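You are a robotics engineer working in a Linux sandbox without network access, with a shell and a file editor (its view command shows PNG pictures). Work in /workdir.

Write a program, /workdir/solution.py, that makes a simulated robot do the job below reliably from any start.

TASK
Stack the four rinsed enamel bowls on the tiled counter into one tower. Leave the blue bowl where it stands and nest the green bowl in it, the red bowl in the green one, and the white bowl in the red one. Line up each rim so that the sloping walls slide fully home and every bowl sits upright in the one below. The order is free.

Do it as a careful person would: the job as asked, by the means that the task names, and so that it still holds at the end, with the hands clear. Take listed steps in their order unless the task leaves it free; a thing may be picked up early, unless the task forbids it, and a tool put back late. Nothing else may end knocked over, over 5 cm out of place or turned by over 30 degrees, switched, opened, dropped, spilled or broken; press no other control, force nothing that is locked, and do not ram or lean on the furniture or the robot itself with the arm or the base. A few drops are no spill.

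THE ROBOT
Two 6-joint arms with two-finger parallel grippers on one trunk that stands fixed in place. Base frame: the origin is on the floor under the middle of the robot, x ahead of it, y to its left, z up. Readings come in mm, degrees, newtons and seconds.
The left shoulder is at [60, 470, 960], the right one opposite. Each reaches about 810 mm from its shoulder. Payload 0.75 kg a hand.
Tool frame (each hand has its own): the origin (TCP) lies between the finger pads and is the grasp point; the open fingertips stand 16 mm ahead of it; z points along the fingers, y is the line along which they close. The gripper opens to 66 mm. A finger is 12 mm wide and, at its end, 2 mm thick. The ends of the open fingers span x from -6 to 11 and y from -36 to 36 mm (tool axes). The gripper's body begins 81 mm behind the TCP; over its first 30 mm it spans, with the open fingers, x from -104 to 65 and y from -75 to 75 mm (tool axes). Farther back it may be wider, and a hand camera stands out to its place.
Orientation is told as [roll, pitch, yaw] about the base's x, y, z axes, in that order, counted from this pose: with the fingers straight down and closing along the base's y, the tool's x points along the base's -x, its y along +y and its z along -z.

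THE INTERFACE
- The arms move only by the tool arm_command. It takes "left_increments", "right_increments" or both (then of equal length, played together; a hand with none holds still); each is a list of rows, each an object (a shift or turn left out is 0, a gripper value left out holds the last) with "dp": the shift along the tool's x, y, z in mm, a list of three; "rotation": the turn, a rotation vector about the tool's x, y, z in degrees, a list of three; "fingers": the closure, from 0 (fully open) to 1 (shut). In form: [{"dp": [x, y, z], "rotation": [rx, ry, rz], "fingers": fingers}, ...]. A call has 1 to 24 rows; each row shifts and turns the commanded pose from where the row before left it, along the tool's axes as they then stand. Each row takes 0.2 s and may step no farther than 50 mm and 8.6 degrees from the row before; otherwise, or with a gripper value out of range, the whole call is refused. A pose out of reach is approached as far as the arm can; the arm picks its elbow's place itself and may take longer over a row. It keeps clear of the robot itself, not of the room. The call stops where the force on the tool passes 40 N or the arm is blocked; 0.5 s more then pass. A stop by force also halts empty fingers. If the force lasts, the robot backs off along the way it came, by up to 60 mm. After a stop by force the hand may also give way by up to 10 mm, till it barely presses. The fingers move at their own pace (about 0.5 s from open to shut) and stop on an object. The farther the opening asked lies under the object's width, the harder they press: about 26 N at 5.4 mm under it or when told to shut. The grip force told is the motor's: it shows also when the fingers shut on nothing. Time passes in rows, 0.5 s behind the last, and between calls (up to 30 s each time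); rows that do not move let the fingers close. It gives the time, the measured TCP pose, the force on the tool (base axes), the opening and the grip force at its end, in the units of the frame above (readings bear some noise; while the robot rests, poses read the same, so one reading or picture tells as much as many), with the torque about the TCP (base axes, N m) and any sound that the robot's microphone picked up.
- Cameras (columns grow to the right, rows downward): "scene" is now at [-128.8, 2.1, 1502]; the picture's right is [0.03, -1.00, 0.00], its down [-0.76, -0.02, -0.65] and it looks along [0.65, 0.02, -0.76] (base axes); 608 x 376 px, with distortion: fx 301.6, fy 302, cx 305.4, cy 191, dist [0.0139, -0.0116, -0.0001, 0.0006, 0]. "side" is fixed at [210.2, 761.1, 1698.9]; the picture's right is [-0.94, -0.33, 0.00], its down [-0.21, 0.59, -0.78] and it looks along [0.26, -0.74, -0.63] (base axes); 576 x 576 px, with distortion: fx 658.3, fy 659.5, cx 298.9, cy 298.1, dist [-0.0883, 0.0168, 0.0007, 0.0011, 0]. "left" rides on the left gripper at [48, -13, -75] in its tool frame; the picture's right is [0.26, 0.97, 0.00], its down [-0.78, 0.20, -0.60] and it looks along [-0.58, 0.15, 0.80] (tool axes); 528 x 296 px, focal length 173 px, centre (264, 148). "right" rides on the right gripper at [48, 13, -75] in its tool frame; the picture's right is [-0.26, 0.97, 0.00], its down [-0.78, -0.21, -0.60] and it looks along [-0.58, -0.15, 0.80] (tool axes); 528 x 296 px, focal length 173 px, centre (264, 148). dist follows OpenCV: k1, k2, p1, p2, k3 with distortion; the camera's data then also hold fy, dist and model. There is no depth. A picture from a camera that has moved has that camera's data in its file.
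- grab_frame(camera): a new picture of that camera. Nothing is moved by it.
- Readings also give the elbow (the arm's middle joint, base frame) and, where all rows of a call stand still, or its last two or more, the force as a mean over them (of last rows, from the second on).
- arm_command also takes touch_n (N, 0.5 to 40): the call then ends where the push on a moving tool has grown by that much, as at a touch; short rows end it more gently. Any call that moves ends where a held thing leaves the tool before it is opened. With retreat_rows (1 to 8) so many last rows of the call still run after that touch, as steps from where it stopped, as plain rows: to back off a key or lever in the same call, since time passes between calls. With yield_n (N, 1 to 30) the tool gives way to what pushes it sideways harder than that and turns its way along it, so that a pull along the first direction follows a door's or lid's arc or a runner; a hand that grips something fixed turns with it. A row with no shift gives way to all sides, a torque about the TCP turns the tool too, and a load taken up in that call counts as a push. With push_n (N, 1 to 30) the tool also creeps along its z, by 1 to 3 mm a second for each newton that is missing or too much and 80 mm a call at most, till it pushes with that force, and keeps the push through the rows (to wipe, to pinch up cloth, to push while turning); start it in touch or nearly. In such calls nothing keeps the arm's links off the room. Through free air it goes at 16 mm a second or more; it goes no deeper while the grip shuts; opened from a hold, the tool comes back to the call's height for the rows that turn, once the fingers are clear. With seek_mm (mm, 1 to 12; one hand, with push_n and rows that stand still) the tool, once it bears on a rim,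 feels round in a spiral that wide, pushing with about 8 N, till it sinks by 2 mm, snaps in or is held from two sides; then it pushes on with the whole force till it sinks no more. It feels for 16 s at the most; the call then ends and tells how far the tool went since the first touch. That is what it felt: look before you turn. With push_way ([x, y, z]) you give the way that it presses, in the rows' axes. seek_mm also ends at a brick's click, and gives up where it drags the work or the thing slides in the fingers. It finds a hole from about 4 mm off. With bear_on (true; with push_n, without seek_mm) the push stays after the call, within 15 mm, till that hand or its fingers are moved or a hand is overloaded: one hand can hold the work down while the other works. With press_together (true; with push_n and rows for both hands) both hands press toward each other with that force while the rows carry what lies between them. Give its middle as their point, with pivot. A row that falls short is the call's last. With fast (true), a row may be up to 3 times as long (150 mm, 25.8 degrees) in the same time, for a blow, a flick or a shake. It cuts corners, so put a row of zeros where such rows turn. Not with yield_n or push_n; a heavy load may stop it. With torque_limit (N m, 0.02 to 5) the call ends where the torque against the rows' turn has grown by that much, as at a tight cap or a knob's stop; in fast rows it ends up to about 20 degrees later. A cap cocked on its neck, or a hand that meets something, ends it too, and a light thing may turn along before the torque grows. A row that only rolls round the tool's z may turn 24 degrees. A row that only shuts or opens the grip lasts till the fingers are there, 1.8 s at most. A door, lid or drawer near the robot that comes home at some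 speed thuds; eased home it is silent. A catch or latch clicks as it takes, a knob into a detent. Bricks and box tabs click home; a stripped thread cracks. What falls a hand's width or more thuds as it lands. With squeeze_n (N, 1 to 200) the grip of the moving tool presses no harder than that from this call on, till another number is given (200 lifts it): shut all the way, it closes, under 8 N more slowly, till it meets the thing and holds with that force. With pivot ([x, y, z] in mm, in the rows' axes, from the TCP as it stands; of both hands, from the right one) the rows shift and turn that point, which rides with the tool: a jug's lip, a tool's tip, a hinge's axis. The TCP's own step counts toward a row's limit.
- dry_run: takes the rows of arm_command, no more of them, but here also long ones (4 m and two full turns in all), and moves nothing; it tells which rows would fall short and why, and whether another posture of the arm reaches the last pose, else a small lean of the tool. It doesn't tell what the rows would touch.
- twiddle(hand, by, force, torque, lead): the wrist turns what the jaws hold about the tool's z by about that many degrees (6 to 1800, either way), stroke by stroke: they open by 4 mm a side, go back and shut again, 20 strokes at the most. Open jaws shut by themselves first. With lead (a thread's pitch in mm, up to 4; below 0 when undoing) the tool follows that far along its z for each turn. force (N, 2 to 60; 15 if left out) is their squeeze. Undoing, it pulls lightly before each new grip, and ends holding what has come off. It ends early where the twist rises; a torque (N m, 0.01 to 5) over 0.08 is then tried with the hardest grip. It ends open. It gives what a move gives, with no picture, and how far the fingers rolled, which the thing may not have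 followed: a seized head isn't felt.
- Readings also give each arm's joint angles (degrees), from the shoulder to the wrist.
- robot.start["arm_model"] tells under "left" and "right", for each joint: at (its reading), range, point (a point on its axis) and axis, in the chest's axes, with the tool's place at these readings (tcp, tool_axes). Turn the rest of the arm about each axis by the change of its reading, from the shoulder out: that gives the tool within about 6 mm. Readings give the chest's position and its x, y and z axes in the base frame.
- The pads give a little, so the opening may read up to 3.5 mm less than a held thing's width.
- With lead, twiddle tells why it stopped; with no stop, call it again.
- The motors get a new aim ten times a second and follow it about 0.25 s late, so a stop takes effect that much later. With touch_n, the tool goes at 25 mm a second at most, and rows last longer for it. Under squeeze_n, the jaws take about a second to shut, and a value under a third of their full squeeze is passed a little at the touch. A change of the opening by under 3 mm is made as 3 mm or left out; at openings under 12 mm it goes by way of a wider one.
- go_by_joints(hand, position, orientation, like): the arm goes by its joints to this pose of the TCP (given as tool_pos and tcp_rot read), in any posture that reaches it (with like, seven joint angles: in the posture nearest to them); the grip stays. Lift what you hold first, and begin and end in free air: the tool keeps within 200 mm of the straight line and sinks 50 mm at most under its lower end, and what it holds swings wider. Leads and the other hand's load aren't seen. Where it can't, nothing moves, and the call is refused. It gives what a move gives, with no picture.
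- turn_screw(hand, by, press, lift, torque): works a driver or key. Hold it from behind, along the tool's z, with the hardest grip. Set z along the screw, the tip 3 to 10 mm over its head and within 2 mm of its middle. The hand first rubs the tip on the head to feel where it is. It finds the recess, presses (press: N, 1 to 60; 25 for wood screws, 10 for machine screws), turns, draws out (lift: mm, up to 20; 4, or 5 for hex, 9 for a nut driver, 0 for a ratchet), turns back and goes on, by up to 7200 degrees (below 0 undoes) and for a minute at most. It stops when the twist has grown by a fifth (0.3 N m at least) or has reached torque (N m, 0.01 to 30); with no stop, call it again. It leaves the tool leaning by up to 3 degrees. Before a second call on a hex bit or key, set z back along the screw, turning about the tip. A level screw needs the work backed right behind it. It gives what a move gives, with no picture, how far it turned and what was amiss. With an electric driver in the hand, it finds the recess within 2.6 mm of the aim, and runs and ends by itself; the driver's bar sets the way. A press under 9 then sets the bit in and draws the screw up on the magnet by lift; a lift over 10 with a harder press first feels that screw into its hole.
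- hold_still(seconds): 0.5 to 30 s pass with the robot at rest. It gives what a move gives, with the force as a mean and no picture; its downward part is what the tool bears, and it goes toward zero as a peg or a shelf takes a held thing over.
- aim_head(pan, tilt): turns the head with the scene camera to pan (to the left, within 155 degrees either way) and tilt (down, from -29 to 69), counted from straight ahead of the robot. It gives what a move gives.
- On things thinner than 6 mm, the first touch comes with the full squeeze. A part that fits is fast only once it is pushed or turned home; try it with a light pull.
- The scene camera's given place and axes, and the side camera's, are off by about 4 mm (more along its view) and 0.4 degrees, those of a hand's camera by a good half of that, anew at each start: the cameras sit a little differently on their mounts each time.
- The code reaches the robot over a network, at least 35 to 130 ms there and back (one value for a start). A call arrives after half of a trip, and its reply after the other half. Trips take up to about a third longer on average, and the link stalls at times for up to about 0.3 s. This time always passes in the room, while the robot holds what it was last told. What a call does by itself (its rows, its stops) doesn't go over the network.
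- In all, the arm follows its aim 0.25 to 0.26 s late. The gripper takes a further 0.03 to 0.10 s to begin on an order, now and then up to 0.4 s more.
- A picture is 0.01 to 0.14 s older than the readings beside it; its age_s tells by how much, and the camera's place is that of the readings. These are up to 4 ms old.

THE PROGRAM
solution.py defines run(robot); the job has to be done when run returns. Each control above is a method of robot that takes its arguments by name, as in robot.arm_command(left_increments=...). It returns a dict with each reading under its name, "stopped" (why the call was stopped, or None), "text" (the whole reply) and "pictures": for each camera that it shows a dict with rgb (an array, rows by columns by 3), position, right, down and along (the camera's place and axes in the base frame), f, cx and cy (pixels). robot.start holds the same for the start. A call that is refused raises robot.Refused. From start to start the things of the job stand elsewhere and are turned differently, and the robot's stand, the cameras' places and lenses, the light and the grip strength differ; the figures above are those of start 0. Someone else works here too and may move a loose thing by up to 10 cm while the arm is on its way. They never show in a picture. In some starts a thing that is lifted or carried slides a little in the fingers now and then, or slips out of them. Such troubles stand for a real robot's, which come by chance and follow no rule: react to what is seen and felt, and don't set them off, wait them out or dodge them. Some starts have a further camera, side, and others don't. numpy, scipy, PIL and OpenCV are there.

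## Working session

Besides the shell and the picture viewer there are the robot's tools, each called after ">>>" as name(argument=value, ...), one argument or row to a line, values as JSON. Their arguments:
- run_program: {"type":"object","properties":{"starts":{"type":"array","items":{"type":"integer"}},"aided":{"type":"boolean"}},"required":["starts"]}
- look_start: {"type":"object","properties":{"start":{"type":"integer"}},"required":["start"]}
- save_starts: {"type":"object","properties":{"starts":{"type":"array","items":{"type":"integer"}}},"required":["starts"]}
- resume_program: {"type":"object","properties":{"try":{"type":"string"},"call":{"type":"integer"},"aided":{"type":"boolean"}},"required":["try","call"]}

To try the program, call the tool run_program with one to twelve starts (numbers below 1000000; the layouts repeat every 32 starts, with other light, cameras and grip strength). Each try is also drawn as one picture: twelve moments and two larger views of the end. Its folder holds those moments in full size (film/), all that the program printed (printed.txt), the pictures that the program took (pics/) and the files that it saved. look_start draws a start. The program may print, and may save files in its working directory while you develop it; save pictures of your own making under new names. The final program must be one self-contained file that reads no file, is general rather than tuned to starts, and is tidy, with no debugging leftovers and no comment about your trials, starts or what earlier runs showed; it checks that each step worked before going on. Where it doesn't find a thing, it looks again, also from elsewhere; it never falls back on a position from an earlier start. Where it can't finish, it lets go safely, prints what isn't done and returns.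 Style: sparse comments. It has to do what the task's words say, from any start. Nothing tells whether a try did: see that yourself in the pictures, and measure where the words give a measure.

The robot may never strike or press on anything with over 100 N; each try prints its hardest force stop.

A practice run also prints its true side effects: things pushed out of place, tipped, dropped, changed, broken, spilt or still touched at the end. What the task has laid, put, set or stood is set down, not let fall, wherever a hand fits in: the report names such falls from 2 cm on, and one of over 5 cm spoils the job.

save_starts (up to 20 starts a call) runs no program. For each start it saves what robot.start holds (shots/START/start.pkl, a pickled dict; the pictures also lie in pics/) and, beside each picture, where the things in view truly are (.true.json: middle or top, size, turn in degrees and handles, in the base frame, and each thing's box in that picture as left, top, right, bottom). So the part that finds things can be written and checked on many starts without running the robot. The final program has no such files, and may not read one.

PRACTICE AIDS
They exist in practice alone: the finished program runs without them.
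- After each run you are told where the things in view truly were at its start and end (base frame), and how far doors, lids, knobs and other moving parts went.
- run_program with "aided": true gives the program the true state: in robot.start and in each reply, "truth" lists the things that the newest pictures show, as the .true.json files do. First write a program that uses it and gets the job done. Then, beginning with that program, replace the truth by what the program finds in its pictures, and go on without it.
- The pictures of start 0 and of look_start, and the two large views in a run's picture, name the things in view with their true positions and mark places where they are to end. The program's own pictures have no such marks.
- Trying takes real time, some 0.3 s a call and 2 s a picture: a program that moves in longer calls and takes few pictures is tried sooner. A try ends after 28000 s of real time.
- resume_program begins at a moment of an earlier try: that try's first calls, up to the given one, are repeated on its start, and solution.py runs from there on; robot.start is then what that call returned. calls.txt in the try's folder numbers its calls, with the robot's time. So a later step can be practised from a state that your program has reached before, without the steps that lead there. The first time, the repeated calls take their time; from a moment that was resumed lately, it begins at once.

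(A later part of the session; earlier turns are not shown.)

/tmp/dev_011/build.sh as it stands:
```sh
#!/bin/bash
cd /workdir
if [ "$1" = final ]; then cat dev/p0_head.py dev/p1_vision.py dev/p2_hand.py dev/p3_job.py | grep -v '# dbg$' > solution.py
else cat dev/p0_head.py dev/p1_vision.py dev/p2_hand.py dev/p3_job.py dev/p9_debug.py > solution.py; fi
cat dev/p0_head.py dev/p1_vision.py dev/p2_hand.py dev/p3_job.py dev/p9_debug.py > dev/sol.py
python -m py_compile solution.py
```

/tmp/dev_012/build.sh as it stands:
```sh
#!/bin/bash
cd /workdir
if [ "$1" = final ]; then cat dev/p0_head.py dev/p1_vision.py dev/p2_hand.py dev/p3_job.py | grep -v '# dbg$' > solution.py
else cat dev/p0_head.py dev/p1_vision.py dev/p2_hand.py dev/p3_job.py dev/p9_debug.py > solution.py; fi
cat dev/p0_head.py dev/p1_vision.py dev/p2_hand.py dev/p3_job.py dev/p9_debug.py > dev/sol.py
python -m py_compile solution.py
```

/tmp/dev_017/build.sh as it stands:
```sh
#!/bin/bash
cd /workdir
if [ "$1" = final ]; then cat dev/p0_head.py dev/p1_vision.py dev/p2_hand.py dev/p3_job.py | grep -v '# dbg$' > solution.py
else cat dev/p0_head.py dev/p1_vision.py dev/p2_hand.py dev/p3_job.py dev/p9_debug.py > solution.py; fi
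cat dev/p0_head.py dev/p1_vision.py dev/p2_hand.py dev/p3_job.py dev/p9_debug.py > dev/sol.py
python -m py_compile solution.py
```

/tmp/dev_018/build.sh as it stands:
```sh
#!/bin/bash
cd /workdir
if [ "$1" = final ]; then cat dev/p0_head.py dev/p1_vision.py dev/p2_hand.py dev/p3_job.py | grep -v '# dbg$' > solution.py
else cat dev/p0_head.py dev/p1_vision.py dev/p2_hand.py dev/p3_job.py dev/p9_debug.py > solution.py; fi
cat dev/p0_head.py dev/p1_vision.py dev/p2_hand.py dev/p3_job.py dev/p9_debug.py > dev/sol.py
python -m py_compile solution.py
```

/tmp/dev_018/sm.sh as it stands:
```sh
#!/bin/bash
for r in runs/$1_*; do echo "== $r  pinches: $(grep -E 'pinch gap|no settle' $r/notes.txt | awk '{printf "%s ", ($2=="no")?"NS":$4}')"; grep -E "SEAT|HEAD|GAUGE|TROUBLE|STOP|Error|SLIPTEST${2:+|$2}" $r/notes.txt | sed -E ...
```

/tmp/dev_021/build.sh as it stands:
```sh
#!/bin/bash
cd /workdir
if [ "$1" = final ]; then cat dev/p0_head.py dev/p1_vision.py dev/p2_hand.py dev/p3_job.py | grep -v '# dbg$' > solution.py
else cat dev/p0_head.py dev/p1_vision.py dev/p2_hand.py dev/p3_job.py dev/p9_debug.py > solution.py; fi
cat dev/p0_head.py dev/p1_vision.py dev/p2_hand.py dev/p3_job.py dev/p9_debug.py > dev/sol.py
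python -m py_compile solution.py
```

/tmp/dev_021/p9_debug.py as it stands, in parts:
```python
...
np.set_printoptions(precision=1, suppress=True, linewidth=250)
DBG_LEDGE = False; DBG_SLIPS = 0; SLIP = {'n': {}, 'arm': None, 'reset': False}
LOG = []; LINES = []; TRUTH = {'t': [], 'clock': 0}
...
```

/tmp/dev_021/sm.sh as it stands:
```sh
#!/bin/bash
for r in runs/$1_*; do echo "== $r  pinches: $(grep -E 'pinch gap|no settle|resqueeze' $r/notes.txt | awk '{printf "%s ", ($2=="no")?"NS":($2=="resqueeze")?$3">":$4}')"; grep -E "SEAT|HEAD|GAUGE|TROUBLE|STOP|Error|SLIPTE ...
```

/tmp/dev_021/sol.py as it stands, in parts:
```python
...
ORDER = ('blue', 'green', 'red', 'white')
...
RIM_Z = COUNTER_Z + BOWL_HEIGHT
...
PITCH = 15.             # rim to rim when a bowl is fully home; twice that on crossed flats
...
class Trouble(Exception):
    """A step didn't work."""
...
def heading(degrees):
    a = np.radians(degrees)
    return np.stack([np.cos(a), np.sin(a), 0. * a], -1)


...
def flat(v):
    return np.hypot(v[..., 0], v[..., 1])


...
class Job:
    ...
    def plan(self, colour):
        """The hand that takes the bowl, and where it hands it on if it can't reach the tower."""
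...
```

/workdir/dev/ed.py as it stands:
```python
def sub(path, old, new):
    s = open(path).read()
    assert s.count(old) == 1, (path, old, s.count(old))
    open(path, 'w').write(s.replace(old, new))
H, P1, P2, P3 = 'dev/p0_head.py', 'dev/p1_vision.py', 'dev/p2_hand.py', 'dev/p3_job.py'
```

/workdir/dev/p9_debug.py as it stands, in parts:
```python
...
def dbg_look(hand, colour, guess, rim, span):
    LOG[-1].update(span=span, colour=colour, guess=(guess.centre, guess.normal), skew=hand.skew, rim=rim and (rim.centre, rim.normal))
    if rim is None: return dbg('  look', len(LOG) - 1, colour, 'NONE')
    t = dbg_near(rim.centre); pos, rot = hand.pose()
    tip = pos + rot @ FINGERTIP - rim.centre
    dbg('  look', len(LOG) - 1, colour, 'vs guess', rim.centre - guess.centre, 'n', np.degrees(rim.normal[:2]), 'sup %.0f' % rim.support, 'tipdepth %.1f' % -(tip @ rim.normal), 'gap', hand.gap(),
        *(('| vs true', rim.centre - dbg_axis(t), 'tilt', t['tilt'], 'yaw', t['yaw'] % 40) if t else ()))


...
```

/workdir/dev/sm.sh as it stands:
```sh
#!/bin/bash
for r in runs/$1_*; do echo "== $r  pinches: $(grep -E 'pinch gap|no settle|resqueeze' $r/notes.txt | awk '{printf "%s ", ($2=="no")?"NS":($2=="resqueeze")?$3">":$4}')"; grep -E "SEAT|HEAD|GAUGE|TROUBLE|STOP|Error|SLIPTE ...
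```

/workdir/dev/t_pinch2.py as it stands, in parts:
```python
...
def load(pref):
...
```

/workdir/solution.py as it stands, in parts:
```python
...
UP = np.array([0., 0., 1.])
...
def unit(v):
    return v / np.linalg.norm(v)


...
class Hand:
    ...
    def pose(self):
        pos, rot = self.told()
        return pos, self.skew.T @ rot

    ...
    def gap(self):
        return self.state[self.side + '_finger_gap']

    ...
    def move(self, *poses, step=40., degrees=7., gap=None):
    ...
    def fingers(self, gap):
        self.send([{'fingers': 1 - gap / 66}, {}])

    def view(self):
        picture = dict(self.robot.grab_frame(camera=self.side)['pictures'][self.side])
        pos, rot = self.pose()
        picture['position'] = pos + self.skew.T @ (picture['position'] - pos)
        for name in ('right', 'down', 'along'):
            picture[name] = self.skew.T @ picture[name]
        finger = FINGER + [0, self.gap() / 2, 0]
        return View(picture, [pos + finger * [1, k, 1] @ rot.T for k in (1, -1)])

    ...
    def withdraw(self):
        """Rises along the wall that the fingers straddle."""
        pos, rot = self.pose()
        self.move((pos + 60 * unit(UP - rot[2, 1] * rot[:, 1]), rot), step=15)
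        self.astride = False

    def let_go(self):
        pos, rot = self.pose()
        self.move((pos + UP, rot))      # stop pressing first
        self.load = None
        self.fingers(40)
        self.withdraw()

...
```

```bash
cd /workdir && python - <<'EOF'
import sys; sys.path.insert(0,'dev')
from ed import *
sub(P2, '''        """Rises along the wall that the fingers straddle."""
        pos, rot = self.pose()
        self.move((pos + 60 * unit(UP - rot[2, 1] * rot[:, 1]), rot), step=15)
''', '''        pos, rot = self.pose()
        self.move((pos + 60 * UP - 25 * rot[:, 2], rot), step=18)
''')
sub(P2, "        self.fingers(40)\n", "        self.fingers(max(self.gap(), 18))   # a wider outer finger would push the bowl below\n")
EOF
dev/build.sh; grep -n "def withdraw" -A14 solution.py
```

```text
514:    def withdraw(self):
515-        pos, rot = self.pose()
516-        self.move((pos + 60 * UP - 25 * rot[:, 2], rot), step=18)
517-        self.astride = False
518-
519-    def let_go(self):
520-        pos, rot = self.pose()
521-        self.move((pos + UP, rot))      # stop pressing first
522-        self.load = None
523-        self.fingers(max(self.gap(), 18))   # a wider outer finger would push the bowl below
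524-        self.withdraw()
525-
526-    def put_down(self, rim_height):
527-        """Sinks till something bears the held bowl, and lets go."""
528-        while self.lag()[2] < 10 and self.held().centre[2] - self.lag()[2] > rim_height - 22:
```

>>> run_program(
  starts=[129,130,133,166,146,147,150,151,137,140],
  aided=true,
)

```text
start 129: the program ran to its end; ended at 230 s after 174 calls; force stops 0; side effects: none; picture: runs/025_start129/film.png
truly, at the start (base frame, mm): enamel bowl middle [504.0, -210.0, 951.0], turned 90.0 degrees; enamel bowl top [594.0, -34.0, 924.0], turned 4.0 degrees; enamel bowl middle [519.0, 234.0, 951.0], turned -68.0 degrees; enamel bowl top [504.0, -212.0, 924.0], turned 90.0 degrees; enamel bowl middle [525.0, -457.0, 951.0], turned 79.0 degrees; enamel bowl top [518.0, 236.0, 924.0], turned -68.0 degrees; enamel bowl middle [596.0, -34.0, 951.0], turned 4.0 degrees
truly, at the end (base frame, mm): enamel bowl middle [595.0, -32.0, 966.0], turned 89.0 degrees; enamel bowl top [595.0, -34.0, 924.0], turned 9.0 degrees; enamel bowl middle [594.0, -36.0, 981.0], turned -111.0 degrees; enamel bowl top [595.0, -34.0, 939.0], turned 89.0 degrees; enamel bowl middle [594.0, -32.0, 996.0], turned 129.0 degrees; enamel bowl top [595.0, -34.0, 954.0], turned -111.0 degrees; pink dish cloth middle [387.0, -734.0, 921.0], its own corners [[283.0, -636.0, 921.0], [287.0, -833.0, 921.0], [486.0, -829.0, 921.0], [481.0, -632.0, 921.0]], 100% lying open; stove oven dial middle [390.0, 657.0, 833.0], turned to 0.0 degrees (shut 0.0, open 260.0); stove front right knob middle [391.0, 814.0, 833.0], turned to 0.0 degrees (shut 0.0, open 160.0)
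truly, parts that move: stove oven dial turns from 0 (shut) to 260 (open) degrees: 0 at the start, 0 to 0 on the way, 0 at the end; stove front right knob turns from 0 (shut) to 160 (open) degrees: 0 at the start, 0 to 0 on the way, 0 at the end; left hot plate heat dial turns from 210 (shut) to 0 (open) degrees: 210 at the start, 210 to 210 on the way, 210 at the end; blender speed dial turns from 0 (shut) to 110 (open) degrees: 0 at the start, 0 to 0 on the way, 0 at the end; right hot plate heat dial turns from 210 (shut) to 0 (open) degrees: 210 at the start, 210 to 210 on the way, 210 at the end; dish cabinet right drawer slides from 0 (shut) to 312 (open) mm: 0 at the start, 0 to 0 on the way, 0 at the end; dish cabinet left drawer slides from 0 (shut) to 312 (open) mm: 0 at the start, 0 to 0 on the way, 0 at the end
Setback: the green bowl slid in the fingers.
Setback: stopped in row 5 (left hand): the held thing left the tool; the commanded pose is now the measured one.
All four bowls are nested.

start 130: the program ran to its end; ended at 195 s after 154 calls; force stops 0; side effects: none; picture: runs/025_start130/film.png
truly, at the start (base frame, mm): enamel bowl middle [543.0, -241.0, 951.0], turned 128.0 degrees; enamel bowl top [617.0, 25.0, 924.0], turned -6.0 degrees; enamel bowl middle [508.0, 230.0, 951.0], turned -153.0 degrees; enamel bowl top [544.0, -243.0, 924.0], turned 128.0 degrees; enamel bowl middle [529.0, -478.0, 951.0], turned 11.0 degrees; enamel bowl top [510.0, 231.0, 924.0], turned -153.0 degrees; pink dish cloth middle [387.0, -734.0, 921.0], its own corners [[283.0, -636.0, 921.0], [287.0, -833.0, 921.0], [486.0, -829.0, 921.0], [481.0, -632.0, 921.0]], 100% lying open; enamel bowl middle [619.0, 25.0, 951.0], turned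 -6.0 degrees
truly, at the end (base frame, mm): enamel bowl middle [610.0, 29.0, 966.0], turned 150.0 degrees; enamel bowl top [612.0, 28.0, 924.0], turned -10.0 degrees; enamel bowl middle [610.0, 27.0, 981.0], turned -170.0 degrees; enamel bowl top [612.0, 28.0, 939.0], turned 150.0 degrees; enamel bowl middle [613.0, 30.0, 996.0], turned 70.0 degrees; enamel bowl top [612.0, 28.0, 954.0], turned -170.0 degrees; pink dish cloth middle [387.0, -734.0, 921.0], its own corners [[283.0, -636.0, 921.0], [287.0, -833.0, 921.0], [486.0, -829.0, 921.0], [481.0, -632.0, 921.0]], 100% lying open; stove oven dial middle [390.0, 657.0, 833.0], turned to 0.0 degrees (shut 0.0, open 260.0); stove front right knob middle [391.0, 814.0, 833.0], turned to 0.0 degrees (shut 0.0, open 160.0)
truly, parts that move: stove oven dial turns from 0 (shut) to 260 (open) degrees: 0 at the start, 0 to 0 on the way, 0 at the end; stove front right knob turns from 0 (shut) to 160 (open) degrees: 0 at the start, 0 to 0 on the way, 0 at the end; right hot plate heat dial turns from 210 (shut) to 0 (open) degrees: 210 at the start, 210 to 210 on the way, 210 at the end; left hot plate heat dial turns from 210 (shut) to 0 (open) degrees: 210 at the start, 210 to 210 on the way, 210 at the end; dish cabinet right drawer slides from 0 (shut) to 312 (open) mm: 0 at the start, 0 to 0 on the way, 0 at the end; blender speed dial turns from 0 (shut) to 110 (open) degrees: 0 at the start, 0 to 0 on the way, 0 at the end; dish cabinet left drawer slides from 0 (shut) to 312 (open) mm: 0 at the start, 0 to 0 on the way, 0 at the end
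All four bowls are nested.

start 133: the program ran to its end; ended at 296 s after 242 calls; force stops 0; side effects: none; picture: runs/025_start133/film.png
truly, at the start (base frame, mm): enamel bowl middle [523.0, -218.0, 951.0], turned -180.0 degrees; enamel bowl top [606.0, 30.0, 924.0], turned -83.0 degrees; enamel bowl middle [674.0, 258.0, 951.0], turned 2.0 degrees; enamel bowl top [525.0, -218.0, 924.0], turned -180.0 degrees; enamel bowl middle [543.0, -451.0, 951.0], turned -44.0 degrees; enamel bowl top [672.0, 258.0, 924.0], turned 2.0 degrees; stove oven dial middle [390.0, 658.0, 833.0], turned to 0.0 degrees (shut 0.0, open 260.0); enamel bowl middle [606.0, 28.0, 951.0], turned -83.0 degrees
truly, at the end (base frame, mm): enamel bowl middle [589.0, 40.0, 966.0], turned -162.0 degrees; enamel bowl top [591.0, 41.0, 924.0], turned -82.0 degrees; enamel bowl middle [593.0, 41.0, 981.0], turned -2.0 degrees; enamel bowl top [591.0, 41.0, 939.0], turned -162.0 degrees; enamel bowl middle [593.0, 41.0, 996.0], turned -2.0 degrees; enamel bowl top [591.0, 41.0, 954.0], turned -2.0 degrees; pink dish cloth middle [387.0, -734.0, 921.0], its own corners [[283.0, -636.0, 921.0], [287.0, -833.0, 921.0], [486.0, -829.0, 921.0], [481.0, -632.0, 921.0]], 100% lying open; stove oven dial middle [390.0, 658.0, 833.0], turned to 0.0 degrees (shut 0.0, open 260.0); stove front right knob middle [390.0, 814.0, 833.0], turned to 0.0 degrees (shut 0.0, open 160.0)
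truly, parts that move: stove oven dial turns from 0 (shut) to 260 (open) degrees: 0 at the start, 0 to 0 on the way, 0 at the end; stove front right knob turns from 0 (shut) to 160 (open) degrees: 0 at the start, 0 to 0 on the way, 0 at the end; right hot plate heat dial turns from 210 (shut) to 0 (open) degrees: 210 at the start, 210 to 210 on the way, 210 at the end; left hot plate heat dial turns from 210 (shut) to 0 (open) degrees: 210 at the start, 210 to 210 on the way, 210 at the end; dish cabinet right drawer slides from 0 (shut) to 312 (open) mm: 0 at the start, 0 to 0 on the way, 0 at the end; blender speed dial turns from 0 (shut) to 110 (open) degrees: 0 at the start, 0 to 0 on the way, 0 at the end; dish cabinet left drawer slides from 0 (shut) to 312 (open) mm: 0 at the start, 0 to 0 on the way, 0 at the end
Setback: the red bowl slid in the fingers.
Setback: the red bowl slid in the fingers.
Setback: stopped in row 3 (left hand): the held thing left the tool; the commanded pose is now the measured one.
All four bowls are nested.

start 166: the program ran to its end; ended at 268 s after 193 calls; force stops 0; side effects: none; picture: runs/025_start166/film.png
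truly, at the start (base frame, mm): enamel bowl middle [663.0, -192.0, 951.0], turned 27.0 degrees; enamel bowl top [635.0, 29.0, 924.0], turned -172.0 degrees; enamel bowl middle [556.0, 216.0, 951.0], turned 10.0 degrees; enamel bowl top [661.0, -193.0, 924.0], turned 27.0 degrees; enamel bowl middle [575.0, -403.0, 951.0], turned 176.0 degrees; enamel bowl top [554.0, 216.0, 924.0], turned 10.0 degrees; pink dish cloth middle [437.0, -734.0, 921.0], its own corners [[333.0, -636.0, 921.0], [337.0, -833.0, 921.0], [536.0, -829.0, 921.0], [531.0, -632.0, 921.0]], 100% lying open; enamel bowl middle [633.0, 29.0, 951.0], turned -172.0 degrees
truly, at the end (base frame, mm): enamel bowl middle [629.0, 41.0, 966.0], turned 69.0 degrees; enamel bowl top [628.0, 39.0, 924.0], turned -171.0 degrees; enamel bowl middle [631.0, 39.0, 981.0], turned -11.0 degrees; enamel bowl top [628.0, 39.0, 939.0], turned 69.0 degrees; enamel bowl middle [627.0, 38.0, 996.0], turned -131.0 degrees; enamel bowl top [628.0, 39.0, 954.0], turned -11.0 degrees; pink dish cloth middle [437.0, -734.0, 921.0], its own corners [[333.0, -636.0, 921.0], [337.0, -833.0, 921.0], [536.0, -829.0, 921.0], [531.0, -632.0, 921.0]], 100% lying open; stove oven dial middle [440.0, 657.0, 833.0], turned to 0.0 degrees (shut 0.0, open 260.0); stove front right knob middle [441.0, 814.0, 833.0], turned to 0.0 degrees (shut 0.0, open 160.0)
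truly, parts that move: stove oven dial turns from 0 (shut) to 260 (open) degrees: 0 at the start, 0 to 0 on the way, 0 at the end; stove front right knob turns from 0 (shut) to 160 (open) degrees: 0 at the start, 0 to 0 on the way, 0 at the end; left hot plate heat dial turns from 210 (shut) to 0 (open) degrees: 210 at the start, 210 to 210 on the way, 210 at the end; blender speed dial turns from 0 (shut) to 110 (open) degrees: 0 at the start, 0 to 0 on the way, 0 at the end; right hot plate heat dial turns from 210 (shut) to 0 (open) degrees: 210 at the start, 210 to 210 on the way, 210 at the end; dish cabinet left drawer slides from 0 (shut) to 312 (open) mm: 0 at the start, 0 to 0 on the way, 0 at the end; dish cabinet right drawer slides from 0 (shut) to 312 (open) mm: 0 at the start, 0 to 0 on the way, 0 at the end
All four bowls are nested.

start 146: the program ran to its end; ended at 223 s after 155 calls; force stops 0; side effects: none; picture: runs/025_start146/film.png
truly, at the start (base frame, mm): enamel bowl middle [504.0, -209.0, 951.0], turned -25.0 degrees; enamel bowl top [571.0, 49.0, 924.0], turned -73.0 degrees; enamel bowl middle [564.0, 262.0, 951.0], turned -155.0 degrees; enamel bowl top [502.0, -208.0, 924.0], turned -25.0 degrees; enamel bowl middle [646.0, -466.0, 951.0], turned -87.0 degrees; enamel bowl top [566.0, 263.0, 924.0], turned -155.0 degrees; pink dish cloth middle [387.0, -734.0, 921.0], its own corners [[283.0, -636.0, 921.0], [287.0, -833.0, 921.0], [486.0, -829.0, 921.0], [481.0, -632.0, 921.0]], 100% lying open; enamel bowl middle [572.0, 47.0, 951.0], turned -73.0 degrees
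truly, at the end (base frame, mm): enamel bowl middle [577.0, 39.0, 966.0], turned -1.0 degrees; enamel bowl top [574.0, 39.0, 924.0], turned -81.0 degrees; enamel bowl middle [572.0, 39.0, 981.0], turned -161.0 degrees; enamel bowl top [574.0, 39.0, 939.0], turned -1.0 degrees; enamel bowl middle [576.0, 37.0, 998.0], turned -41.0 degrees; enamel bowl top [574.0, 39.0, 954.0], turned -161.0 degrees; pink dish cloth middle [387.0, -734.0, 921.0], its own corners [[283.0, -636.0, 921.0], [287.0, -833.0, 921.0], [486.0, -829.0, 921.0], [481.0, -632.0, 921.0]], 100% lying open; stove oven dial middle [390.0, 658.0, 833.0], turned to 0.0 degrees (shut 0.0, open 260.0); stove front right knob middle [390.0, 814.0, 833.0], turned to 0.0 degrees (shut 0.0, open 160.0)
truly, parts that move: stove oven dial turns from 0 (shut) to 260 (open) degrees: 0 at the start, 0 to 0 on the way, 0 at the end; stove front right knob turns from 0 (shut) to 160 (open) degrees: 0 at the start, 0 to 0 on the way, 0 at the end; left hot plate heat dial turns from 210 (shut) to 0 (open) degrees: 210 at the start, 210 to 210 on the way, 210 at the end; blender speed dial turns from 0 (shut) to 110 (open) degrees: 0 at the start, 0 to 0 on the way, 0 at the end; right hot plate heat dial turns from 210 (shut) to 0 (open) degrees: 210 at the start, 210 to 210 on the way, 210 at the end; dish cabinet left drawer slides from 0 (shut) to 312 (open) mm: 0 at the start, 0 to 0 on the way, 0 at the end; dish cabinet right drawer slides from 0 (shut) to 312 (open) mm: 0 at the start, 0 to 0 on the way, 0 at the end
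All four bowls are nested.

start 147: the program ran to its end; ended at 248 s after 191 calls; force stops 0; side effects: none; picture: runs/025_start147/film.png
truly, at the start (base frame, mm): enamel bowl middle [598.0, -203.0, 951.0], turned 170.0 degrees; enamel bowl top [609.0, -14.0, 924.0], turned -12.0 degrees; enamel bowl middle [589.0, 273.0, 951.0], turned -45.0 degrees; enamel bowl top [600.0, -203.0, 924.0], turned 170.0 degrees; enamel bowl middle [534.0, -502.0, 951.0], turned -154.0 degrees; enamel bowl top [587.0, 275.0, 924.0], turned -45.0 degrees; stove oven dial middle [390.0, 658.0, 833.0], turned to 0.0 degrees (shut 0.0, open 260.0); enamel bowl middle [611.0, -14.0, 951.0], turned -12.0 degrees
truly, at the end (base frame, mm): enamel bowl middle [597.0, -11.0, 966.0], turned -134.0 degrees; enamel bowl top [599.0, -9.0, 924.0], turned -14.0 degrees; enamel bowl middle [599.0, -12.0, 981.0], turned -94.0 degrees; enamel bowl top [599.0, -9.0, 939.0], turned -134.0 degrees; enamel bowl middle [599.0, -12.0, 996.0], turned -94.0 degrees; enamel bowl top [599.0, -9.0, 954.0], turned -94.0 degrees; pink dish cloth middle [387.0, -734.0, 921.0], its own corners [[283.0, -636.0, 921.0], [287.0, -833.0, 921.0], [486.0, -829.0, 921.0], [481.0, -632.0, 921.0]], 100% lying open; stove oven dial middle [390.0, 658.0, 833.0], turned to 0.0 degrees (shut 0.0, open 260.0); stove front right knob middle [390.0, 814.0, 833.0], turned to 0.0 degrees (shut 0.0, open 160.0)
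truly, parts that move: stove oven dial turns from 0 (shut) to 260 (open) degrees: 0 at the start, 0 to 0 on the way, 0 at the end; stove front right knob turns from 0 (shut) to 160 (open) degrees: 0 at the start, 0 to 0 on the way, 0 at the end; left hot plate heat dial turns from 210 (shut) to 0 (open) degrees: 210 at the start, 210 to 210 on the way, 210 at the end; blender speed dial turns from 0 (shut) to 110 (open) degrees: 0 at the start, 0 to 0 on the way, 0 at the end; right hot plate heat dial turns from 210 (shut) to 0 (open) degrees: 210 at the start, 210 to 210 on the way, 210 at the end; dish cabinet right drawer slides from 0 (shut) to 312 (open) mm: 0 at the start, 0 to 0 on the way, 0 at the end; dish cabinet left drawer slides from 0 (shut) to 312 (open) mm: 0 at the start, 0 to 0 on the way, 0 at the end
Setback: the green bowl slid in the fingers.
Setback: the red bowl slid in the fingers.
All four bowls are nested.

start 150: the program ran to its end; ended at 209 s after 169 calls; force stops 0; side effects: none; picture: runs/025_start150/film.png
truly, at the start (base frame, mm): enamel bowl middle [581.0, -191.0, 951.0], turned -20.0 degrees; enamel bowl top [657.0, 60.0, 924.0], turned -55.0 degrees; enamel bowl middle [584.0, 343.0, 951.0], turned -105.0 degrees; enamel bowl top [579.0, -190.0, 924.0], turned -20.0 degrees; enamel bowl middle [653.0, -404.0, 951.0], turned -87.0 degrees; enamel bowl top [585.0, 345.0, 924.0], turned -105.0 degrees; pink dish cloth middle [437.0, -734.0, 921.0], its own corners [[333.0, -636.0, 921.0], [337.0, -833.0, 921.0], [536.0, -829.0, 921.0], [531.0, -632.0, 921.0]], 100% lying open
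truly, at the end (base frame, mm): enamel bowl middle [665.0, 69.0, 966.0], turned -6.0 degrees; enamel bowl top [662.0, 70.0, 924.0], turned -46.0 degrees; enamel bowl middle [661.0, 68.0, 981.0], turned -126.0 degrees; enamel bowl top [662.0, 69.0, 939.0], turned -6.0 degrees; enamel bowl middle [664.0, 68.0, 996.0], turned -46.0 degrees; enamel bowl top [662.0, 69.0, 954.0], turned -126.0 degrees; pink dish cloth middle [437.0, -734.0, 921.0], its own corners [[333.0, -636.0, 921.0], [337.0, -833.0, 921.0], [536.0, -829.0, 921.0], [531.0, -632.0, 921.0]], 100% lying open; stove oven dial middle [440.0, 657.0, 833.0], turned to 0.0 degrees (shut 0.0, open 260.0); stove front right knob middle [441.0, 814.0, 833.0], turned to 0.0 degrees (shut 0.0, open 160.0)
truly, parts that move: stove oven dial turns from 0 (shut) to 260 (open) degrees: 0 at the start, 0 to 0 on the way, 0 at the end; stove front right knob turns from 0 (shut) to 160 (open) degrees: 0 at the start, 0 to 0 on the way, 0 at the end; left hot plate heat dial turns from 210 (shut) to 0 (open) degrees: 210 at the start, 210 to 210 on the way, 210 at the end; right hot plate heat dial turns from 210 (shut) to 0 (open) degrees: 210 at the start, 210 to 210 on the way, 210 at the end; dish cabinet right drawer slides from 0 (shut) to 312 (open) mm: 0 at the start, 0 to 0 on the way, 0 at the end; blender speed dial turns from 0 (shut) to 110 (open) degrees: 0 at the start, 0 to 0 on the way, 0 at the end; dish cabinet left drawer slides from 0 (shut) to 312 (open) mm: 0 at the start, 0 to 0 on the way, 0 at the end
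All four bowls are nested.

start 151: the program ran to its end; ended at 162 s after 121 calls; force stops 0; side effects: none; picture: runs/025_start151/film.png
truly, at the start (base frame, mm): enamel bowl middle [601.0, -206.0, 951.0], turned 78.0 degrees; enamel bowl top [577.0, 17.0, 924.0], turned -37.0 degrees; enamel bowl middle [566.0, 233.0, 951.0], turned 120.0 degrees; enamel bowl top [601.0, -208.0, 924.0], turned 78.0 degrees; enamel bowl middle [504.0, -478.0, 951.0], turned -172.0 degrees; enamel bowl top [567.0, 231.0, 924.0], turned 120.0 degrees; stove oven dial middle [390.0, 607.0, 833.0], turned to 0.0 degrees (shut 0.0, open 260.0); enamel bowl middle [579.0, 16.0, 951.0], turned -37.0 degrees
truly, at the end (base frame, mm): enamel bowl middle [573.0, 25.0, 966.0], turned 92.0 degrees; enamel bowl top [573.0, 23.0, 924.0], turned -28.0 degrees; enamel bowl middle [574.0, 24.0, 981.0], turned 52.0 degrees; enamel bowl top [573.0, 23.0, 939.0], turned 92.0 degrees; enamel bowl middle [573.0, 20.0, 997.0], turned -108.0 degrees; enamel bowl top [573.0, 23.0, 954.0], turned 52.0 degrees; pink dish cloth middle [387.0, -784.0, 921.0], its own corners [[283.0, -686.0, 921.0], [287.0, -883.0, 921.0], [486.0, -879.0, 921.0], [481.0, -682.0, 921.0]], 100% lying open; stove oven dial middle [390.0, 607.0, 833.0], turned to 0.0 degrees (shut 0.0, open 260.0); stove front right knob middle [390.0, 764.0, 833.0], turned to 0.0 degrees (shut 0.0, open 160.0)
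truly, parts that move: stove oven dial turns from 0 (shut) to 260 (open) degrees: 0 at the start, 0 to 0 on the way, 0 at the end; stove front right knob turns from 0 (shut) to 160 (open) degrees: 0 at the start, 0 to 0 on the way, 0 at the end; left hot plate heat dial turns from 210 (shut) to 0 (open) degrees: 210 at the start, 210 to 210 on the way, 210 at the end; blender speed dial turns from 0 (shut) to 110 (open) degrees: 0 at the start, 0 to 0 on the way, 0 at the end; right hot plate heat dial turns from 210 (shut) to 0 (open) degrees: 210 at the start, 210 to 210 on the way, 210 at the end; dish cabinet left drawer slides from 0 (shut) to 312 (open) mm: 0 at the start, 0 to 0 on the way, 0 at the end; dish cabinet right drawer slides from 0 (shut) to 312 (open) mm: 0 at the start, 0 to 0 on the way, 0 at the end
All four bowls are nested.

start 137: the program ran to its end; ended at 162 s after 120 calls; force stops 0; side effects: none; picture: runs/025_start137/film.png
truly, at the start (base frame, mm): enamel bowl middle [454.0, -244.0, 951.0], turned 52.0 degrees; enamel bowl top [560.0, -40.0, 924.0], turned -80.0 degrees; enamel bowl middle [461.0, 225.0, 951.0], turned 59.0 degrees; enamel bowl top [453.0, -246.0, 924.0], turned 52.0 degrees; enamel bowl middle [512.0, -478.0, 951.0], turned -25.0 degrees; enamel bowl top [460.0, 223.0, 924.0], turned 59.0 degrees; enamel bowl middle [560.0, -42.0, 951.0], turned -80.0 degrees; stove oven dial middle [340.0, 657.0, 833.0], turned to 0.0 degrees (shut 0.0, open 260.0); left hot plate heat dial middle [689.0, -160.0, 959.0], turned to 210.0 degrees (shut 210.0, open 0.0)
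truly, at the end (base frame, mm): enamel bowl middle [561.0, -35.0, 966.0], turned 91.0 degrees; enamel bowl top [561.0, -37.0, 924.0], turned -69.0 degrees; enamel bowl middle [563.0, -37.0, 981.0], turned 11.0 degrees; enamel bowl top [561.0, -37.0, 939.0], turned 91.0 degrees; enamel bowl middle [563.0, -37.0, 996.0], turned 11.0 degrees; enamel bowl top [561.0, -37.0, 954.0], turned 11.0 degrees; pink dish cloth middle [337.0, -734.0, 921.0], its own corners [[233.0, -636.0, 921.0], [237.0, -833.0, 921.0], [436.0, -829.0, 921.0], [431.0, -632.0, 921.0]], 100% lying open; stove oven dial middle [340.0, 657.0, 833.0], turned to 0.0 degrees (shut 0.0, open 260.0); stove front right knob middle [341.0, 814.0, 833.0], turned to 0.0 degrees (shut 0.0, open 160.0)
truly, parts that move: stove oven dial turns from 0 (shut) to 260 (open) degrees: 0 at the start, 0 to 0 on the way, 0 at the end; left hot plate heat dial turns from 210 (shut) to 0 (open) degrees: 210 at the start, 210 to 210 on the way, 210 at the end; stove front right knob turns from 0 (shut) to 160 (open) degrees: 0 at the start, 0 to 0 on the way, 0 at the end; right hot plate heat dial turns from 210 (shut) to 0 (open) degrees: 210 at the start, 210 to 210 on the way, 210 at the end; blender speed dial turns from 0 (shut) to 110 (open) degrees: 0 at the start, 0 to 0 on the way, 0 at the end; dish cabinet right drawer slides from 0 (shut) to 312 (open) mm: 0 at the start, 0 to 0 on the way, 0 at the end; dish cabinet left drawer slides from 0 (shut) to 312 (open) mm: 0 at the start, 0 to 0 on the way, 0 at the end
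All four bowls are nested.

start 140: the program ran to its end; ended at 158 s after 117 calls; force stops 0; side effects: none; picture: runs/025_start140/film.png
truly, at the start (base frame, mm): enamel bowl middle [569.0, -189.0, 951.0], turned -85.0 degrees; enamel bowl top [560.0, 7.0, 924.0], turned -126.0 degrees; enamel bowl middle [620.0, 299.0, 951.0], turned -2.0 degrees; enamel bowl top [569.0, -187.0, 924.0], turned -85.0 degrees; enamel bowl middle [605.0, -443.0, 951.0], turned -40.0 degrees; enamel bowl middle [559.0, 5.0, 951.0], turned -126.0 degrees
truly, at the end (base frame, mm): enamel bowl middle [556.0, 8.0, 966.0], turned -49.0 degrees; enamel bowl top [554.0, 10.0, 924.0], turned -129.0 degrees; enamel bowl middle [556.0, 8.0, 981.0], turned -49.0 degrees; enamel bowl top [554.0, 10.0, 939.0], turned -49.0 degrees; enamel bowl middle [556.0, 11.0, 997.0], turned 31.0 degrees; enamel bowl top [554.0, 10.0, 955.0], turned -49.0 degrees; pink dish cloth middle [437.0, -734.0, 921.0], its own corners [[333.0, -636.0, 921.0], [337.0, -833.0, 921.0], [536.0, -829.0, 921.0], [531.0, -632.0, 921.0]], 100% lying open; stove oven dial middle [440.0, 658.0, 833.0], turned to 0.0 degrees (shut 0.0, open 260.0); stove front right knob middle [440.0, 814.0, 833.0], turned to 0.0 degrees (shut 0.0, open 160.0)
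truly, parts that move: stove oven dial turns from 0 (shut) to 260 (open) degrees: 0 at the start, 0 to 0 on the way, 0 at the end; stove front right knob turns from 0 (shut) to 160 (open) degrees: 0 at the start, 0 to 0 on the way, 0 at the end; left hot plate heat dial turns from 210 (shut) to 0 (open) degrees: 210 at the start, 210 to 210 on the way, 210 at the end; blender speed dial turns from 0 (shut) to 110 (open) degrees: 0 at the start, 0 to 0 on the way, 0 at the end; right hot plate heat dial turns from 210 (shut) to 0 (open) degrees: 210 at the start, 210 to 210 on the way, 210 at the end; dish cabinet right drawer slides from 0 (shut) to 312 (open) mm: 0 at the start, 0 to 0 on the way, 0 at the end; dish cabinet left drawer slides from 0 (shut) to 312 (open) mm: 0 at the start, 0 to 0 on the way, 0 at the end
All four bowls are nested.
```

```bash
cd /workdir && for r in 129 133 147; do echo == $r; grep -n -B5 -A0 -E "TROUBLE (the .* slid|stopped)" runs/025_start$r/notes.txt | grep -v -E "survey|tower check" | sed -E 's/ +/ /g; s/\[ /[/g; s/vs guess/g/; s/tipdepth/dep/; s/vs true/t/' | cut -c1-170; done; python dev/t_pinch2.py 025 | tail -6; dev/sm.sh 025 | grep -E "==" | cut -c1-170; grep -h GAUGE runs/025*/notes.txt | awk '{print $6,$8}' | tr '\n' ';'; python dev/t_clear.py 022 025
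```

```text
== 129
8- 17.1 look 2 green g [0.9 4.7 2. ] n [0.3 -0.1] sup 77 dep -52.1 gap 40.0 | t [1.1 7.9 2. ] tilt 0 yaw 10.0
9- 19.1 look 3 green g [-0.2 1.2 2.1] n [1.7 -1.1] sup 50 dep 8.5 gap 40.0 | t [1.3 9.1 4.2] tilt 0 yaw 10.0
10- 20.3 grip green az 76 miss [0.7 -1.6 0.5] d 373 J [-60.2 33.7 -80.3]
11- 21.5 pinch gap 3.9
12- 22.7 look 4 green g [29.3 -3.9 -26. ] n [6.2 7.6] sup 49 dep -1.2 gap 6.8 | t [15.3 12.7 -1.8] tilt 11 yaw 32.0
13: 22.7 TROUBLE the green bowl slid in the fingers
--
55- 94.0 grip red az -72 miss [0.2 -4.2 -0. ] d 380 J [-58.9 37.1 -84.3]
56- 95.2 pinch gap 3.1
57- 96.5 look 22 red g [0.4 -8.3 -3.4] n [0.6 -1.4] sup 45 dep 11.2 gap 3.1 | t [11.5 9.4 -7.6] tilt 3 yaw 8.0
59- 99.2 STOP [544.5 221.3 1024.4] 0.0 25.3 [-6.9, 5.5, -4.0]
60: 99.2 TROUBLE stopped in row 5 (left hand): the held thing left the tool; the commanded pose is now the measured one
== 133
64-110.1 pinch gap 3.2
65-111.3 look 27 red g [-0.6 -0.7 -2.6] n [2.5 -1.4] sup 47 dep 12.3 gap 2.9 | t [-2.1 -0.3 3.8] tilt 4 yaw 3.0
67-113.1 look 29 red g [-1.7 -0. -12.5] n [3.1 -8.8] sup 39 dep 9.2 gap 2.9 | t [-7.2 -3.9 7.9] tilt 8 yaw 1.0
68-115.0 look 30 red g [3.1 -0.8 -4.4] n [-1.7 -2.4] sup 39 dep 5.6 gap 2.9 | t [-6.4 0.6 6.1] tilt 2 yaw 2.0
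69:115.0 TROUBLE the red bowl slid in the fingers
--
80-136.5 look 33 red g [-18.3 0.8 2.8] n [-0.2 -1.7] sup 71 dep -47.3 gap 39.6 | t [-6.9 2.9 2.8] tilt 0 yaw 2.0
81-138.4 look 34 red g [-0.6 -1. -1.1] n [0. 0.4] sup 60 dep 10.5 gap 39.6 | t [-7.8 0.2 3.6] tilt 0 yaw 2.0
82-141.1 grip red az -80 miss [2. 2.9 0.9] d 475 J [-42.5 27.8 -107.4]
83-142.2 pinch gap 3.2
84-143.4 look 35 red g [16. -3.9 -24.8] n [-1.2 -3.5] sup 45 dep -10.2 gap 5.0 | t [11.7 -10.1 -10.5] tilt 9 yaw 1.0
85:143.4 TROUBLE the red bowl slid in the fingers
--
143-244.7 grip white az -110 miss [1.4 1.9 -1.4] d 529 J [-32. 33.4 -121. ]
144-245.8 pinch gap 3.2
145-246.8 look 61 white g [3.5 0.6 -0.5] n [0.2 -4.6] sup 56 dep 16.0 gap 3.2 | t [-7.6 -1.5 6. ] tilt 5 yaw 11.0
147-248.9 STOP [495.3 -19.2 1089.5] 0.0 25.5 [-6.4, 8.0, -5.5]
148:248.9 TROUBLE stopped in row 3 (left hand): the held thing left the tool; the commanded pose is now the measured one
== 147
15- 29.1 pinch gap 3.0
16- 30.3 look 6 green g [1.7 -1.5 -0.7] n [2.1 1.9] sup 48 dep 13.5 gap 3.0 | t [-1.6 0.2 -2.3] tilt 3 yaw 10.0
18- 31.5 look 8 green g [1.2 0.6 -3.7] n [3. 1.6] sup 47 dep 10.6 gap 3.0 | t [-1.1 0.4 -2.6] tilt 3 yaw 14.0
19- 32.8 look 9 green g [1. 0.7 -7.3] n [4.2 3.2] sup 40 dep 6.6 gap 3.0 | t [-0.9 1.8 0.5] tilt 5 yaw 14.0
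20: 32.8 TROUBLE the green bowl slid in the fingers
--
82-139.9 look 33 red g [-2. -1.4 -3.6] n [0.5 -0.2] sup 77 dep -53.9 gap 39.8 | t [-5. 3.8 -6.1] tilt 0 yaw 35.0
83-141.8 look 34 red g [-0.5 0.6 1.3] n [-0.3 -0.1] sup 63 dep 8.0 gap 39.8 | t [-4.8 4.2 -4.1] tilt 0 yaw 35.0
84-142.9 grip red az -40 miss [1. -0.5 0.6] d 451 J [-54.2 62.6 -63.7]
85-144.1 pinch gap 3.4
86-145.2 look 35 red g [14.9 9.8 -22.4] n [9.4 -2.8] sup 51 dep -0.8 gap 5.5 | t [12.6 7.2 -12.5] tilt 12 yaw 39.0
87:145.2 TROUBLE the red bowl slid in the fingers
new 0 40 n 11 ok 0.55 turn -3.4
     -20:5.5/6.2(2) -16:4.3/6.3(2) -8:3.3/3.3(1) 0:3.0/3.2(2) 4:3.1/3.1(2) 12:6.0/6.5(2)
new 40 50 n 43 ok 0.70 turn -1.0
     -20:7.4/7.8(4) -16:4.4/6.5(4) -12:5.6/6.3(2) -8:3.1/3.4(6) -4:3.0/3.3(8) 0:3.0/3.2(10) 4:3.2/3.4(5) 8:3.4/4.4(2) 16:6.8/7.9(2)
new 50 60 n 11 ok 0.64 turn 1.2
     -12:5.5/5.5(1) -8:4.0/4.5(2) -4:3.3/3.3(1) 0:3.0/3.0(1) 4:3.0/3.1(4) 16:7.2/7.5(2)
== runs/025_start129  pinches: 3.9 3.1 3.1 5.5 3.1 4.7 7.0 3.1 
== runs/025_start130  pinches: 5.2 3.1 3.1 3.1 3.1 3.8 
== runs/025_start133  pinches: 5.8 3.6 2.9 6.1 3.2 3.2 3.2 6.5 2.9 3.2 3.2 
== runs/025_start137  pinches: 4.8 3.1 8.2 4.1 3.1 
== runs/025_start140  pinches: 3.0 7.9 3.3 3.1 
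== runs/025_start146  pinches: 7.3 3.0 3.2 7.6 4.6 NS 3.0 
== runs/025_start147  pinches: 7.4 3.0 3.0 3.6 7.8 3.4 3.2 3.0 
== runs/025_start150  pinches: 6.7 3.3 3.3 3.3 7.0 3.3 3.3 
== runs/025_start151  pinches: 3.1 6.6 3.2 7.1 3.9 
== runs/025_start166  pinches: 3.0 3.0 4.2 6.5 5.3 3.2 3.0 3.0 
0.9 1.8;2.9 0.7;2.4 0.8;0.3 2.2;0.8 0.2;2.1 0.2;-0.5 1.8;0.1 1.6;1.0 0.6;0.5 1.4;2.7 1.4;0.2 1.4;0.4 1.0;2.8 1.6;-0.3 0.6;-0.4 1.4;0.8 0.5;3.1 1.4;13.2 1.0;-0.7 2.4;1.9 1.3;0.7 2.1;1.1 1.8;3.1 0.9;4.2 0.5;-0.2 1.5;3.2 2.3;1.4 0.8;4.9 8.0;-1.2 1.8;2.2 1.0;6.3 3.9;1.7 0.7;025_start166 clear -1 look 17 green left dist 201
022_start114 clear 0 look 52 white left dist 175
025_start133 clear 1 look 60 white left dist 165
025_start150 clear 7 look 48 white left dist 166
022_start118 clear 9 look 80 white left dist 172
022_start98 clear 15 look 58 white left dist 173
025_start130 clear 22 look 44 white left dist 173
```

```bash
cd /workdir && cat > dev/t_plan2.py <<'EOF'
import numpy as np,sys,pickle
sys.path.insert(0,'dev'); import sol
from sol import *
class R: start={s+k:v for s in('left','right') for k,v in(('_tcp_rot',[0,0,0]),('_tool_pos',[0,0,0]))}
rng=np.random.default_rng(int(sys.argv[1])); n=bad=0
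for rep in range(8):
  for k,(P,front) in sorted(pickle.load(open('dev/layouts.pkl','rb')).items()):
    S={n_:np.array([p[0],p[1],RIM_Z]) for n_,p in zip(('red','blue','green','white'),P)}
    while True:
        who=ORDER[rng.integers(4)]; d=rng.uniform(40,100)*heading(rng.uniform(0,360)); q=S[who]+d
        if all(flat(q-S[o])>152 for o in S if o!=who) and front+60<q[0]<front+250: break
    S[who]=q
    job=Job(R); job.tower=S.pop('blue'); job.spots=S; job.front=front; n+=1; S0={a:b[:2].round() for a,b in S.items()}
    try:
      for c in ORDER[1:]:
        for _ in range(4):
            h,p=job.plan(c)
            if p is None: break
            job.spots[c]=p
        else: raise Trouble('loop')
        job.tower=job.tower+PITCH*UP; job.level+=1; del job.spots[c]
    except Trouble as e:
        bad+=1; print(k,front,who,d[:2].round(),'tower',job.tower[:2].round(),c,S0,sol.LINES[-1][6:],flush=True)
print(n,bad)
EOF
timeout 550 python dev/t_plan2.py 0
```

```text
192 0
```

```bash
cd /workdir && cp -r dev /tmp/dev_025 && sed -i 's/^DBG_LEDGE = False/DBG_LEDGE = True/' dev/p9_debug.py && dev/build.sh && sed -i 's/^DBG_LEDGE = True/DBG_LEDGE = False/' dev/p9_debug.py && grep -n "^DBG_LEDGE" solution.py
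```

```text
941:DBG_LEDGE = True; DBG_SLIPS = 0; SLIP = {'n': {}, 'arm': None, 'reset': False}
```

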